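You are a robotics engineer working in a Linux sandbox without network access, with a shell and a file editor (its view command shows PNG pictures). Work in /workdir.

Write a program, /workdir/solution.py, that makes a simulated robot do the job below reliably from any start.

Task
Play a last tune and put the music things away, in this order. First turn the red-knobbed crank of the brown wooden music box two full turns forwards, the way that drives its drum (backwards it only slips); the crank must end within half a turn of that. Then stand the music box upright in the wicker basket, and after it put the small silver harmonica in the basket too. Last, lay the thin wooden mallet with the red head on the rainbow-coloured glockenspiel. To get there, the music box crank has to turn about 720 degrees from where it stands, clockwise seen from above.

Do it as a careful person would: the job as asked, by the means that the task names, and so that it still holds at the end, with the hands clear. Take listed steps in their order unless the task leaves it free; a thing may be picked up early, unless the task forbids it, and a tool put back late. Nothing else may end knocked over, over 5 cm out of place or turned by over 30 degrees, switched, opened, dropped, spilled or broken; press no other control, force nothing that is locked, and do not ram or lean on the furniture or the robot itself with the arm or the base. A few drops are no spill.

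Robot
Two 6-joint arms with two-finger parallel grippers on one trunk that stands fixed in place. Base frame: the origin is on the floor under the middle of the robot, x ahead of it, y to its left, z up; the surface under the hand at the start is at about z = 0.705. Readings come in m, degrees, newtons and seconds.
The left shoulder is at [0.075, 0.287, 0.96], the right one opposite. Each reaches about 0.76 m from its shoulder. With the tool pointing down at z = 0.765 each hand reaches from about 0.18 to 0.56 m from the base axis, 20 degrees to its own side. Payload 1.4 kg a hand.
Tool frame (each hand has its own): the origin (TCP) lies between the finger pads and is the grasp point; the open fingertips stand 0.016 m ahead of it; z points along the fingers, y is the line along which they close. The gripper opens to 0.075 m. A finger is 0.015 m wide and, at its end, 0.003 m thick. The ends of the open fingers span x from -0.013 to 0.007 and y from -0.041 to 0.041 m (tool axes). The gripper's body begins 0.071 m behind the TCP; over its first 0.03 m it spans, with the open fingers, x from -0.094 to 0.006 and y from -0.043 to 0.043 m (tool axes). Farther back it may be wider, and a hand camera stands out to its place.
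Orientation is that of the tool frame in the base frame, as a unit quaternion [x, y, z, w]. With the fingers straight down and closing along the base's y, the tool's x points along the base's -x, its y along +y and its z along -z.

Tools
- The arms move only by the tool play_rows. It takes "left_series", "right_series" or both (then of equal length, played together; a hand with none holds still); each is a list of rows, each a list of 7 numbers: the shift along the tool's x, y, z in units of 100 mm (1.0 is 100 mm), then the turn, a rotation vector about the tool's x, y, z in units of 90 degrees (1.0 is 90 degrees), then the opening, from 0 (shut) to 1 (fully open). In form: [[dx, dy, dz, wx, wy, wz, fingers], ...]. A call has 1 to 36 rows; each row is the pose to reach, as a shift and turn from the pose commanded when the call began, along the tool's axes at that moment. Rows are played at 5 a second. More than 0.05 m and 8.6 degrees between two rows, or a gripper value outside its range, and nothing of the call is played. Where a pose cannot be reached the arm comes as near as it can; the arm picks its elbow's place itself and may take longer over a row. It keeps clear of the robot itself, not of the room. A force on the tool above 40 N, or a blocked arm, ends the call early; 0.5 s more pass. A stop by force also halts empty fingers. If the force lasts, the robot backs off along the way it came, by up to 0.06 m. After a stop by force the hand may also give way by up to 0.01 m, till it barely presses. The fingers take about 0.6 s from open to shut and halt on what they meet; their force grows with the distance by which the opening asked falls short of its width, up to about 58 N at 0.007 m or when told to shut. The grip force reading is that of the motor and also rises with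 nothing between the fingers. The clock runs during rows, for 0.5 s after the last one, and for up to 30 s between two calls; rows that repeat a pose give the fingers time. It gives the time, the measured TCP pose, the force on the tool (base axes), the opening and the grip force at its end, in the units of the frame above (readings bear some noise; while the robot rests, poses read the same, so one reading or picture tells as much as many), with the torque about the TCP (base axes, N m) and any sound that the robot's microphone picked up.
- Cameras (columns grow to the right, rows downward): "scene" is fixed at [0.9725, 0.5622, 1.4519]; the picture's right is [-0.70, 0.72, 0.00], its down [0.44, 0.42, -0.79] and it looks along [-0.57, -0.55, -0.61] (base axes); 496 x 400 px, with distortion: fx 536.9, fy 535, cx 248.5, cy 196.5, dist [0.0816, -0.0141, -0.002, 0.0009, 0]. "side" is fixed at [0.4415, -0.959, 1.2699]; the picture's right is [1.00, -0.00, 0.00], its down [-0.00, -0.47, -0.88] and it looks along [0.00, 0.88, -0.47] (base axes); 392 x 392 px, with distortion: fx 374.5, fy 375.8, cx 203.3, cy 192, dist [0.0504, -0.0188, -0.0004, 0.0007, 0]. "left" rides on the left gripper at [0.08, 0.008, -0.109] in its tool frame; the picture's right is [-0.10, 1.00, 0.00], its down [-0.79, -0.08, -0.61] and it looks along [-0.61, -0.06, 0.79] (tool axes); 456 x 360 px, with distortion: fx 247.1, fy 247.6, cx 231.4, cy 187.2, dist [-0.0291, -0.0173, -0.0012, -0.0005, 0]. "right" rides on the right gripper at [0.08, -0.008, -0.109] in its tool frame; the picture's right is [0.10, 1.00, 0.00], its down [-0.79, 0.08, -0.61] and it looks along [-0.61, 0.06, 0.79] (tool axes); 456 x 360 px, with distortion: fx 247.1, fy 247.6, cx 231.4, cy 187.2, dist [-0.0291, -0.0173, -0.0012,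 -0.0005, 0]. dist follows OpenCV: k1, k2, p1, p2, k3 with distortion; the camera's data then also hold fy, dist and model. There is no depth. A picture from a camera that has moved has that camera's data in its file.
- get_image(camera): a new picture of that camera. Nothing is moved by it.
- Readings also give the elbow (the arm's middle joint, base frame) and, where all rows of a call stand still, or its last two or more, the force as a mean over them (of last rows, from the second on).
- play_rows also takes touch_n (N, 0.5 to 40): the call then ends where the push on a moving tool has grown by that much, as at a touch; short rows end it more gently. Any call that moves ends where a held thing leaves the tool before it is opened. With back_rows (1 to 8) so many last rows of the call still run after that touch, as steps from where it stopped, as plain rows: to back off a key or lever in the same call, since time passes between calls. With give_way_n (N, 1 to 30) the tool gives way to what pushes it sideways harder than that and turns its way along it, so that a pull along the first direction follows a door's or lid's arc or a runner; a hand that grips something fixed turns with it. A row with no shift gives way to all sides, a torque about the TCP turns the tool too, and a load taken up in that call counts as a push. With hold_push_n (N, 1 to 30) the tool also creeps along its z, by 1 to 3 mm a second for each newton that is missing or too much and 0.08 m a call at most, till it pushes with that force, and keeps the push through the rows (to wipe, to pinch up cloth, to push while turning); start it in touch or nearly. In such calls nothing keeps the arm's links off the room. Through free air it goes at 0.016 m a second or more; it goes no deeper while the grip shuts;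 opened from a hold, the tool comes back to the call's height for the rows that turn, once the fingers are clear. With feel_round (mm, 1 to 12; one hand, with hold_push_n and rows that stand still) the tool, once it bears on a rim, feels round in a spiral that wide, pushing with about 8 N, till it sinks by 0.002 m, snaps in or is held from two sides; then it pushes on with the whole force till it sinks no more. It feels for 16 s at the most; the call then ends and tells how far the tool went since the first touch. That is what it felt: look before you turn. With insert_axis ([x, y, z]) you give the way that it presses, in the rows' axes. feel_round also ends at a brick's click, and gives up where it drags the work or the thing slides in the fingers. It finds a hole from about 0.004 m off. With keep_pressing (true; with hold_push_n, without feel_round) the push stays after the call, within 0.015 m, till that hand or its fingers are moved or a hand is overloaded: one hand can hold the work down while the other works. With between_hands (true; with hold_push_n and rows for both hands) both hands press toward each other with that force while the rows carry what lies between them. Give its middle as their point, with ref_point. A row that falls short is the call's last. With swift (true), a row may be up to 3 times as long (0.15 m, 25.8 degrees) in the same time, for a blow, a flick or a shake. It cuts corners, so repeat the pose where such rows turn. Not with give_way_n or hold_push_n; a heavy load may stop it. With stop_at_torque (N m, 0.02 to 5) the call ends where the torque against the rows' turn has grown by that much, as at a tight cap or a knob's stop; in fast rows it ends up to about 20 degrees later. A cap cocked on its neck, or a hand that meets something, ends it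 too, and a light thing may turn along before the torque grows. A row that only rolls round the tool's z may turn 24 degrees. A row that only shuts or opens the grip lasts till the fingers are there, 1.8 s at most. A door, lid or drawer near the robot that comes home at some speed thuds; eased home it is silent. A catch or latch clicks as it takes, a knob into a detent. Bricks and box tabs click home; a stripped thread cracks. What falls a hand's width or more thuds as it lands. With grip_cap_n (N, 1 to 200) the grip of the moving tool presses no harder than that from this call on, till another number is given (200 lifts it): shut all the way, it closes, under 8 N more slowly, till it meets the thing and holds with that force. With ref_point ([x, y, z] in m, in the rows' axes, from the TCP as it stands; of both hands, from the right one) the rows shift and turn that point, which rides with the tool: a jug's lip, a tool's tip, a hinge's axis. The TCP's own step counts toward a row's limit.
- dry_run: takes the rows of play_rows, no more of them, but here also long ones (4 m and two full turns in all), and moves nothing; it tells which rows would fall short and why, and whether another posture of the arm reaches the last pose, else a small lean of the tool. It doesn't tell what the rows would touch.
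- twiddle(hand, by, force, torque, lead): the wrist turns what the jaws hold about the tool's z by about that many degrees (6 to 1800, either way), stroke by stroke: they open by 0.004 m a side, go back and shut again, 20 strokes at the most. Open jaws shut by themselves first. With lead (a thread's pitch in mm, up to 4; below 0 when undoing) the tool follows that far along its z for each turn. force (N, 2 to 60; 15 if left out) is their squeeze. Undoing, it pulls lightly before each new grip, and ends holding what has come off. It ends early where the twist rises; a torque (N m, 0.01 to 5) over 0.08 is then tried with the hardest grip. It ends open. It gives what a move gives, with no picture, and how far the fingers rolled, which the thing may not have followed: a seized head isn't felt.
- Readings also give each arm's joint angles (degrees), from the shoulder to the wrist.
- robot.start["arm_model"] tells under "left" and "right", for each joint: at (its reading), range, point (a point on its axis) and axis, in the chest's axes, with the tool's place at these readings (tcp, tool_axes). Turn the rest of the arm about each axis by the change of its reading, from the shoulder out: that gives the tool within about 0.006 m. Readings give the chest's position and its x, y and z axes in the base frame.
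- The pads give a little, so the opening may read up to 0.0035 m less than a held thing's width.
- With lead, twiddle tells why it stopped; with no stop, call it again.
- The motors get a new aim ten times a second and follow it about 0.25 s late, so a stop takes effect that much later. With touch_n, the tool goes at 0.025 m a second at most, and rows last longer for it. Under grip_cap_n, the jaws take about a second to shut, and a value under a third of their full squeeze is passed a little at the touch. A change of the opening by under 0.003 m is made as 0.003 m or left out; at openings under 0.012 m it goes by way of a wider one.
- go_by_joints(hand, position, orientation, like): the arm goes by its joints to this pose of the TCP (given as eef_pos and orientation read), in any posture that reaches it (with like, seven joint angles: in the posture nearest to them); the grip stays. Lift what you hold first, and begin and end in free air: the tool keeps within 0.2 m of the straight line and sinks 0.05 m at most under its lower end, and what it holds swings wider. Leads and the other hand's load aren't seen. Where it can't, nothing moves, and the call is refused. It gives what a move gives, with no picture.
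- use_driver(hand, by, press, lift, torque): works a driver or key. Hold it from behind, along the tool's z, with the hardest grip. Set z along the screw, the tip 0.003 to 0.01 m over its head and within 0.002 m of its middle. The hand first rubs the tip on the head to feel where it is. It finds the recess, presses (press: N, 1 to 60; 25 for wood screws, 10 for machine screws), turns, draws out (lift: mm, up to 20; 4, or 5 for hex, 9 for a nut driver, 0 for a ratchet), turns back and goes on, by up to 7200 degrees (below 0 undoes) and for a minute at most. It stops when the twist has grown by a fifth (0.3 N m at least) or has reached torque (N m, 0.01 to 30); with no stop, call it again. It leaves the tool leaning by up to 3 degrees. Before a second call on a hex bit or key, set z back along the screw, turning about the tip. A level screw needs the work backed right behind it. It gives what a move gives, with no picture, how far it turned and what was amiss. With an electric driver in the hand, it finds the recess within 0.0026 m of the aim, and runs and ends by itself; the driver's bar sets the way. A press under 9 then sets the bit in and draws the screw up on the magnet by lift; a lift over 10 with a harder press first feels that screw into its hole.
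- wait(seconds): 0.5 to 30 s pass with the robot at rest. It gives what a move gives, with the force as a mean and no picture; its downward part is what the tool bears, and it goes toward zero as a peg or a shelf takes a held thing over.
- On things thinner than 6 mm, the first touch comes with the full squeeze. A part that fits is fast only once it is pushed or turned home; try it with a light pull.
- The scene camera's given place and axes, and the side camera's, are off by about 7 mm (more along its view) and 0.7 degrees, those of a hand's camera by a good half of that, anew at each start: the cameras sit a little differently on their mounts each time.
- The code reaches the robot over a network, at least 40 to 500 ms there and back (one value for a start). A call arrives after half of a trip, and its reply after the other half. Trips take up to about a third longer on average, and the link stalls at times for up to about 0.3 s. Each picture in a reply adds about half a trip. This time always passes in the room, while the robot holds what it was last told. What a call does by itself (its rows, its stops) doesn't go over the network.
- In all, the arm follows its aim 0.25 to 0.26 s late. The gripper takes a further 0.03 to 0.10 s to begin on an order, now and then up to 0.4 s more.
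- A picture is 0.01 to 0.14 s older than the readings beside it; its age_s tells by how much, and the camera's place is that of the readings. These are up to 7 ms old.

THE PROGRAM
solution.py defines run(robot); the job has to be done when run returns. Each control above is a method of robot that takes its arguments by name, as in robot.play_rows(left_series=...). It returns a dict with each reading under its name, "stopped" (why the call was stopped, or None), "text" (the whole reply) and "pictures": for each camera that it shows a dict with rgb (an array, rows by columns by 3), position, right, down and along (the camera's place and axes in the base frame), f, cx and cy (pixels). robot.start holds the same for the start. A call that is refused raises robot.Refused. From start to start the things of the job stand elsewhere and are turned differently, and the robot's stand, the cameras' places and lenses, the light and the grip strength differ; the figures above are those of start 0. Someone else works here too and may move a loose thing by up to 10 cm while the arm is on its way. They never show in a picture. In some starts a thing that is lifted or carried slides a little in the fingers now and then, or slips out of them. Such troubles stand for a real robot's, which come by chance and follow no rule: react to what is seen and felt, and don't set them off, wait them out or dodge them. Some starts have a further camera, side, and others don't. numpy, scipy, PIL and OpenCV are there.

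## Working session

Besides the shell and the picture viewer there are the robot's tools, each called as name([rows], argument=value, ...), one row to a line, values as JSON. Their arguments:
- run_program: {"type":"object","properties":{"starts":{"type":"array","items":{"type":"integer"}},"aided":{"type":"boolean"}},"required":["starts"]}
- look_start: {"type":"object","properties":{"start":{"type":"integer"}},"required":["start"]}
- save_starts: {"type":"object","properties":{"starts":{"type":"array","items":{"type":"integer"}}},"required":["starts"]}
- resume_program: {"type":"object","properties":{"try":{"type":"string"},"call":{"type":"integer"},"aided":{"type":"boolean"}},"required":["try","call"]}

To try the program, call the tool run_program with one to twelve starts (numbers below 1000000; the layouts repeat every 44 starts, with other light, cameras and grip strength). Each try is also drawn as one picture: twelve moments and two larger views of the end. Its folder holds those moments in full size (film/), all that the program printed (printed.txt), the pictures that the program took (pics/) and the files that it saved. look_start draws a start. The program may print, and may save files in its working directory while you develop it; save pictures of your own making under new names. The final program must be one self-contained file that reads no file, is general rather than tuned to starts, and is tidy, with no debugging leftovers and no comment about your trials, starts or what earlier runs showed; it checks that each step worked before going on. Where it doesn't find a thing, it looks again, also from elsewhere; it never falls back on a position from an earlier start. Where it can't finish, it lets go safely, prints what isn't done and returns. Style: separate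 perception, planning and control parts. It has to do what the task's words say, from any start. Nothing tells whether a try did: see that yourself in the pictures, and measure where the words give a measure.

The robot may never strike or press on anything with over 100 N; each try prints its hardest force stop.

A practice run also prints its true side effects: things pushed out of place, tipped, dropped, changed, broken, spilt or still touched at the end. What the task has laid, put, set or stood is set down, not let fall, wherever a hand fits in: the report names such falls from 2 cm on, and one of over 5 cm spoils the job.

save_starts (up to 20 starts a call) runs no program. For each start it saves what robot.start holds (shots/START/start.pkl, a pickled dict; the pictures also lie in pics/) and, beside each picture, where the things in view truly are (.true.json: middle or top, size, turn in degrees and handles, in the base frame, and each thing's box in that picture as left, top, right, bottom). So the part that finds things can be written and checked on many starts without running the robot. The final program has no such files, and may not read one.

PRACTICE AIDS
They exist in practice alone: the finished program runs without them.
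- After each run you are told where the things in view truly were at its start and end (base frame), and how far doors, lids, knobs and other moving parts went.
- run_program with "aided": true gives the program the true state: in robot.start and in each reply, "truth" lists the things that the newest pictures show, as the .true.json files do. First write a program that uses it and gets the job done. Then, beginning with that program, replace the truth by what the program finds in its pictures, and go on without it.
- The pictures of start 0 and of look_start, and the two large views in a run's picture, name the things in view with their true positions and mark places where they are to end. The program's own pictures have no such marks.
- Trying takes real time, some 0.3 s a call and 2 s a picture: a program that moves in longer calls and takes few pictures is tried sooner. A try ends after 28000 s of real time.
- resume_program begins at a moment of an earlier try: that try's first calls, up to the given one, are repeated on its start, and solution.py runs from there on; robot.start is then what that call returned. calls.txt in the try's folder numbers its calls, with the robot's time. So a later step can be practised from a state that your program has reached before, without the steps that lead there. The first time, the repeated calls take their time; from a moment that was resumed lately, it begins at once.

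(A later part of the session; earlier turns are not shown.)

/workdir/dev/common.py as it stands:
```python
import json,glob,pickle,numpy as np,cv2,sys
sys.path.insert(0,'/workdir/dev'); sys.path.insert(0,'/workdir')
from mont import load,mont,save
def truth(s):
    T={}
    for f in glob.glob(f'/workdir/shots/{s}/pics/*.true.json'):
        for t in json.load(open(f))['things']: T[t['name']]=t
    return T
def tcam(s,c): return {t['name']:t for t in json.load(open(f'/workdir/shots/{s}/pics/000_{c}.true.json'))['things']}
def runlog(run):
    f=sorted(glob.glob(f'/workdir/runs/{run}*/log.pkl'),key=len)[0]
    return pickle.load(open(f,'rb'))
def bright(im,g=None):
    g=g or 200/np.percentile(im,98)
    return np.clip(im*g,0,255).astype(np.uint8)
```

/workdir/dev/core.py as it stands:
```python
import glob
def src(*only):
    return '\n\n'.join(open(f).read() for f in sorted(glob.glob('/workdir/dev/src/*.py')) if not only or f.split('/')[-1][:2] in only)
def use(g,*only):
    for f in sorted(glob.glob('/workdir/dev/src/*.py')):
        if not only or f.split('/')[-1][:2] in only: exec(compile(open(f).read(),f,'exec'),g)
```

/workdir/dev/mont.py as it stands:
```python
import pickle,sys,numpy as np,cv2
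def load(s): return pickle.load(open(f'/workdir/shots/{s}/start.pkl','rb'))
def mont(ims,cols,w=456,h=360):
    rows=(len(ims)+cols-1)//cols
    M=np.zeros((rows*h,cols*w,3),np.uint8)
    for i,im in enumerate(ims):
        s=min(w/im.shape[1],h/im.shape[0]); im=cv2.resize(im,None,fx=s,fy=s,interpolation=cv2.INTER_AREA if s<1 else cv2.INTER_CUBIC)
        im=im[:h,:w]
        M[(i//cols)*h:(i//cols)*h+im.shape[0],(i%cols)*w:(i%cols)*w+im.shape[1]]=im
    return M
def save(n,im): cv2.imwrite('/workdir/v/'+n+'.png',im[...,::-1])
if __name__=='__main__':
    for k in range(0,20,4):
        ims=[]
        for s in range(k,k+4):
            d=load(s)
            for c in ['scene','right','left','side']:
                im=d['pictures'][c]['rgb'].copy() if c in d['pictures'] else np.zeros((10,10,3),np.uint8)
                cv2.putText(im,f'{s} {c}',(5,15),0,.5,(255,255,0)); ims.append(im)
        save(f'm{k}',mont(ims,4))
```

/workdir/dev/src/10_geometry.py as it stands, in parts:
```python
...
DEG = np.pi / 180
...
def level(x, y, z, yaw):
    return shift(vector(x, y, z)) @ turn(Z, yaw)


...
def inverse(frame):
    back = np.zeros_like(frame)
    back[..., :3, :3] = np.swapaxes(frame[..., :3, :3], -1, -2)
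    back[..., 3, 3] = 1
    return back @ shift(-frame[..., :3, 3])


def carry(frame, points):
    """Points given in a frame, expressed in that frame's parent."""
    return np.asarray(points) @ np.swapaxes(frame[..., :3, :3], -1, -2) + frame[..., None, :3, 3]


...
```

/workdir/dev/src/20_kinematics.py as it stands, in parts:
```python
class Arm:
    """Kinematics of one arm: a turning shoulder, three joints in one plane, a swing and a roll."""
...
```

View /workdir/v/a.png

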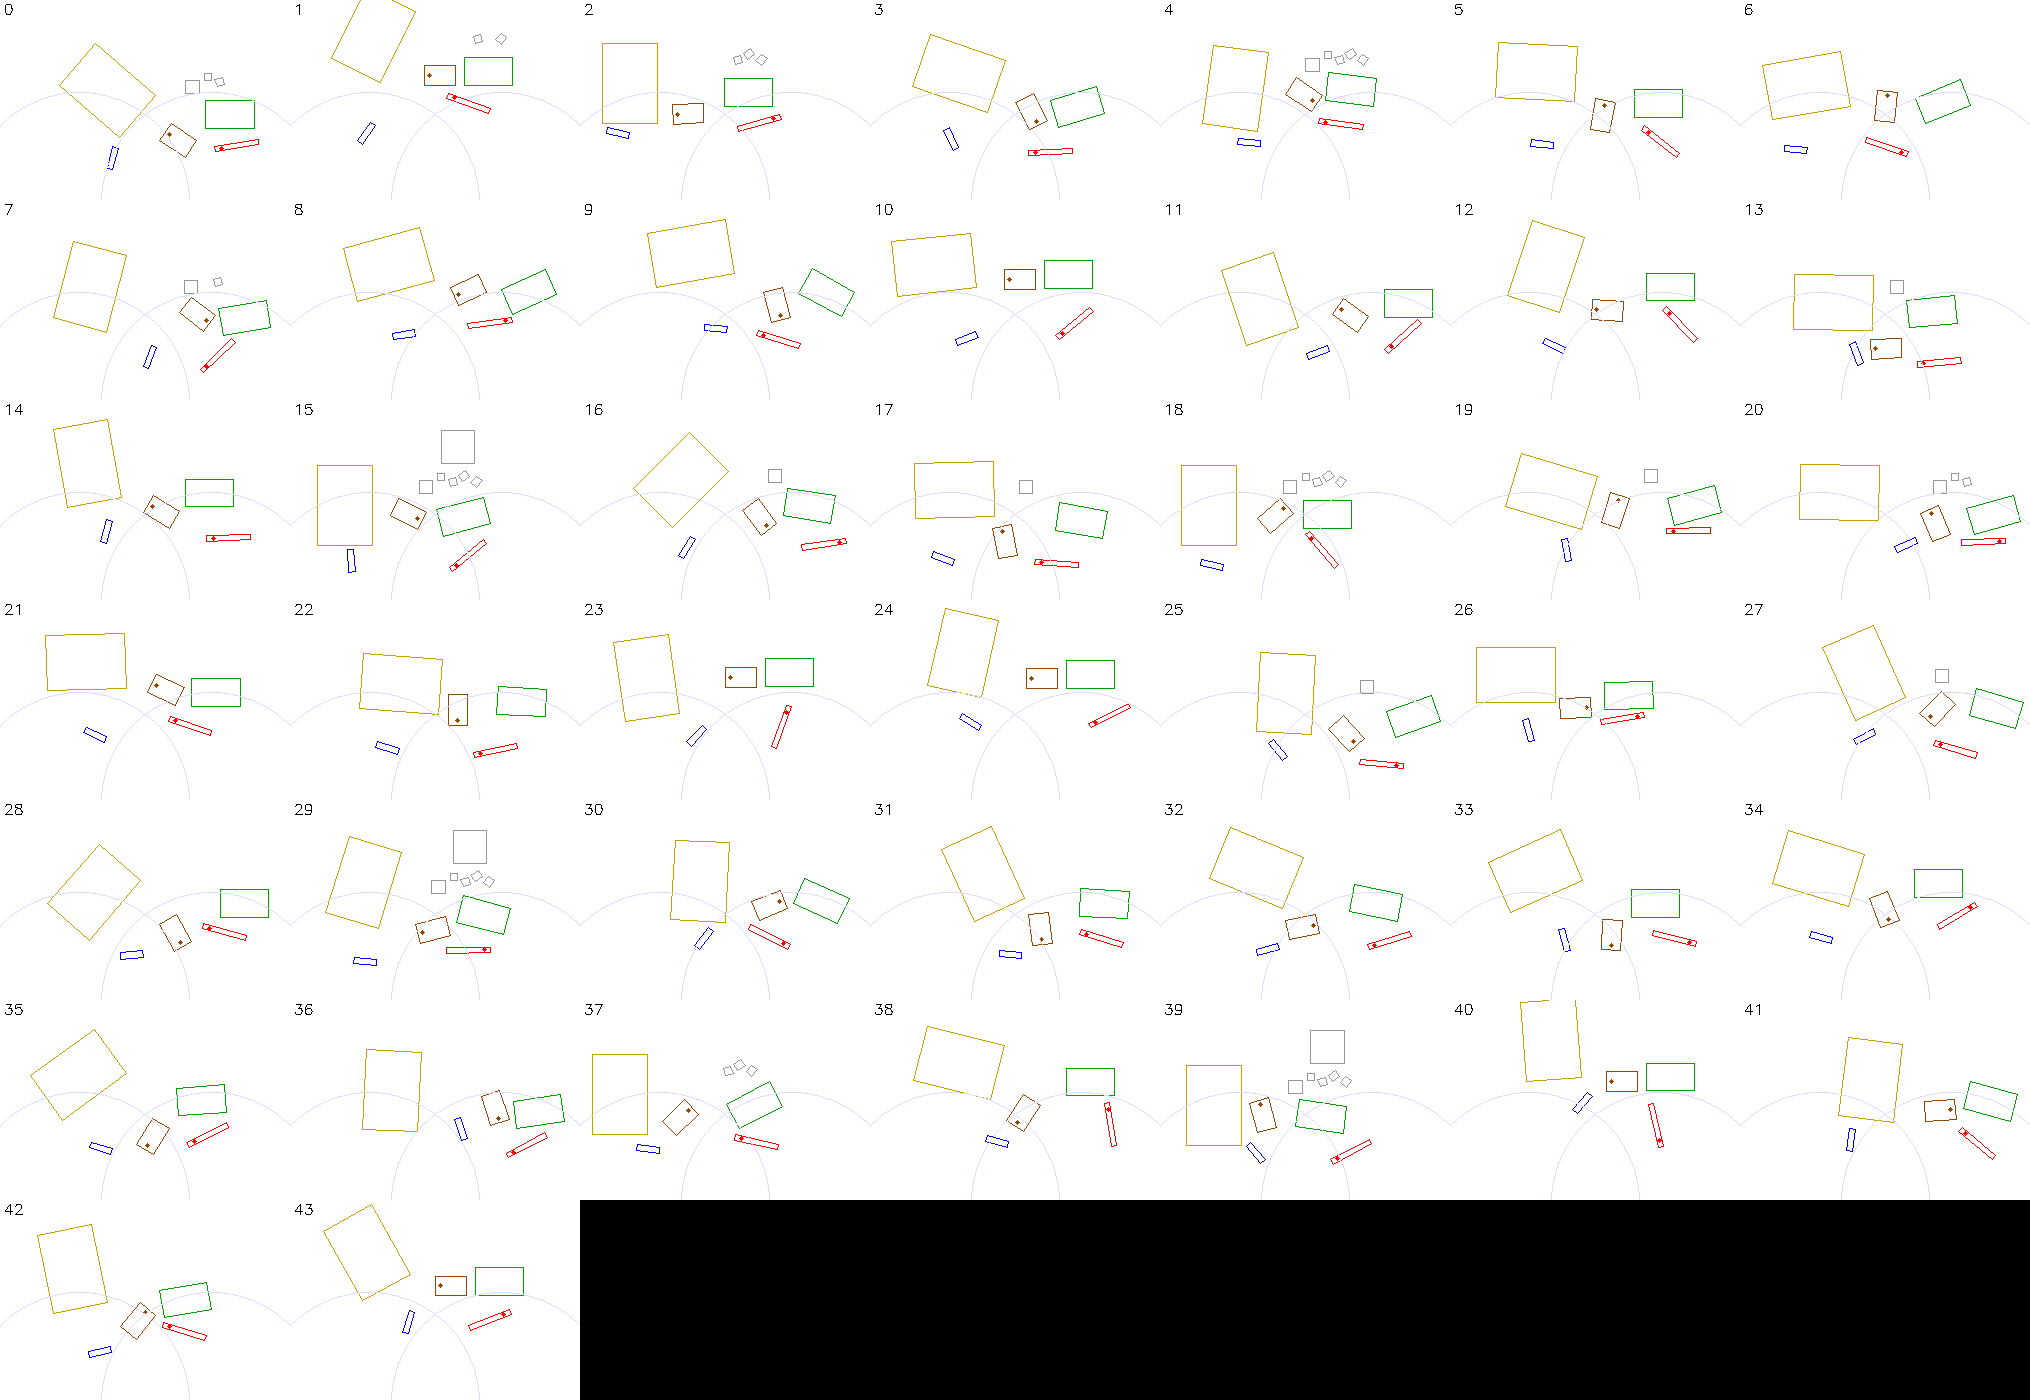

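```bash
cd /workdir/dev; df -h /workdir | tail -1; cat > q.py <<'E'
from common import *
import core; core.use(globals(),'00','10','15','20')
np.set_printoptions(precision=3,suppress=True,linewidth=200)
print(truth(0)['music box crank'])
cs=[];zs=[];side=0
for s in range(60):
    T=truth(s);B=level(*T['music box']['centre'][:2],.705,T['music box']['yaw']*DEG);c=T.get('music box crank')
    k=[v for v in c.values() if isinstance(v,list) and len(v)==3][0];p=carry(inverse(B),[k])[0]-CRANK_AXLE;cs.append(np.arctan2(p[1],p[0])/DEG);zs.append(T['music box']['centre'][2]);side+='side' in load(s)['pictures']
print(np.ptp(cs),np.mean(cs),np.ptp(zs),side)
d=load(0);A=Arm(d['arm_model']['left'],d['chest position']);print(A.points,A.low/DEG,A.high/DEG,A.upper,A.fore,A.neck)
print(np.ptp([load(s)['chest position'] for s in range(10)],axis=0),[ (c,np.ptp([load(s)['pictures'][c]['position'] for s in range(20) if c in load(s)['pictures']],axis=0)) for c in('scene','side')])
E
python q.py; sed -n 1,60p e4.py; tail -25 ba0.py
```

```text
/dev/vda        252G  2.0G   80G   3% /
{'name': 'music box crank', 'centre': [0.365, -0.095, 0.812], 'handles': [[0.366, -0.092, 0.816]], 'moves': 'turns', 'axis': [0.0, 0.0, -1.0], 'pivot': [0.348, -0.119, 0.783], 'now': -0.0, 'shut_open': [0.0, 360.0], 'box': [108, 135, 132, 164]}
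3.2557763370533626 0.1533172241584423 0.0 60
[[0.06  0.3   0.919]
 [0.075 0.287 0.96 ]
 [0.119 0.247 1.217]
 [0.304 0.083 1.266]
 [0.333 0.057 1.191]
 [0.303 0.084 1.157]] [-148.  -88.    2.  -88.    2. -118.] [173. 118. 175.  88. 178. 118.] 0.2639762299905049 0.2522839868085171 0.07406076786855102
[0. 0. 0.] [('scene', array([0.793, 1.778, 0.288])), ('side', array([1.024, 2.106, 0.365]))]
def run(robot):
    g=Rig2(robot);h='right';A=g.A[h]
    g.jmove('left',pose(down(60),[0.15,0.52,1.0]))
    t=g.tr['music box'];B=flat(*t['centre'][:2],.705,t['yaw'])
    up=lambda T,d:pose(T[:3,:3],T[:3,3]+[0,0,d])
    c=0.
    def hand(c,flip,lean):
        yaw=np.degrees(np.arctan2(B[1,0],B[0,0]))
        k=app(B,[.029+.032*np.cos(np.radians(c)),.011+.032*np.sin(np.radians(c)),.111])
        R=Rot.from_rotvec(np.radians(lean)*np.array([np.sin(.56),-np.cos(.56),0])).as_matrix()@down(yaw+c+180*(1-flip))
        return pose(R,k-R@[-.010,0,.003])
    # knob bearing relative to the arm = 24 + c
    for c1,flip,lean in [(-105,1,0),(-300,0,0),(-465,1,20),(-660,0,20),(-720,1,35)]:
        T=hand(c,flip,lean);g.line(h,up(g.goal[h],max(0,.86-g.goal[h][2,3])));g.jmove(h,up(T,.045),.42);g.show(h,f'stroke {c} {c1}')
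        B=g.box(h,B,np.radians(c));T=hand(c,flip,lean);g.line(h,T,step=.012);g.show(h,'in');g.box(h,B,np.radians(c),'in')
        if np.linalg.norm(np.array(g.tr['music box']['centre'][:2])-B[:2,3])>.03:
            t=g.tr['music box'];B=flat(*t['centre'][:2],.705,t['yaw']);g.line(h,up(g.goal[h],.045));g.line(h,up(hand(c,flip,lean),.045));B=g.box(h,B,np.radians(c));g.line(h,hand(c,flip,lean),step=.012);g.box(h,B,np.radians(c),'in2')
        n=int((c-c1+13)/7)+1
        g.follow(h,[hand(a,flip,lean) for a in np.linspace(c,c1-13,n+1)[1:]]+[hand(c1-13,flip,lean)]+[hand(c1-7,flip,lean)]);g.show(h,'end');c=c1
        g.box(h,B,np.radians(c),'end');g.pic('side')
        g.line(h,up(g.goal[h],.045),step=.012)
    g.box(h,B,np.radians(c));g.dump()
            for j in (0,1): P[f'{n}{i}{j}']=[b[i],b[2+j],b[4]]
    P['bend']=x[15:18];P['knob']=x[18:21];return P
def cam(x,k,i): return np.linalg.inv(B)@campose(L[i]['pic'])@exp6(x[21+6*k:27+6*k])
def res(x):
    P=pts(x);r=[]
    for k,(i,((a,b,c,d),ob)) in enumerate(V.items()):
        for n,u in ob.items():
            r+=list(proj(L[i]['pic'],cam(x,k,i),P[n])-((np.array(u)-(c,d)+.5)/4-.5+(a,b)))
    return np.array(r)
s=least_squares(res,x0,x_scale=.001);x=s.x
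print(np.sqrt(np.mean(s.fun**2)));print(x[:21]*1000)
for k,i in enumerate(V):
    d=L[i];st=d['state']
    Tt=pose(Rot.from_quat(st['right_orientation']).as_matrix(),st['right_eef_pos'])
    X=np.linalg.inv(Tt)@campose(d['pic'])
    Ttrue=B@cam(x,k,i)@np.linalg.inv(X)
    print(i,'tcp err',(Ttrue[:3,3]-Tt[:3,3])*1000,'rot world',Rot.from_matrix(Ttrue[:3,:3]@Tt[:3,:3].T).as_rotvec(degrees=True),'rot tool',Rot.from_matrix(Tt[:3,:3].T@Ttrue[:3,:3]).as_rotvec(degrees=True),'pos tool',Tt[:3,:3].T@(Ttrue[:3,3]-Tt[:3,3])*1000,X[:3,3]*1000)
ims=[]
for k,(i,((a,b,c,d),ob)) in enumerate(V.items()):
    p=L[i]['pic'];im=cv2.resize(bright(p['rgb']),None,fx=4,fy=4,interpolation=cv2.INTER_CUBIC);T=cam(x,k,i)
    t=np.linspace(0,2*np.pi,13)
    circ=lambda xx,r:[([xx,.011+r*np.cos(u),.064+r*np.sin(u)],[xx,.011+r*np.cos(v),.064+r*np.sin(v)]) for u,v in zip(t[:-1],t[1:])]
    for S in [cuboid(-.07,.07,-.045,.045,0,x[0]),cuboid(*x[6:10],x[5],.078),cuboid(*x[10:14],x[5],x[14]),circ(-.032,.009),circ(.019,.009),circ(-.005,.009)]:draw(im,p,T,S,4)
    ims.append(im[b*4:b*4+880,a*4:a*4+880])
save('a',mont(ims[:2],2,880,880))
```

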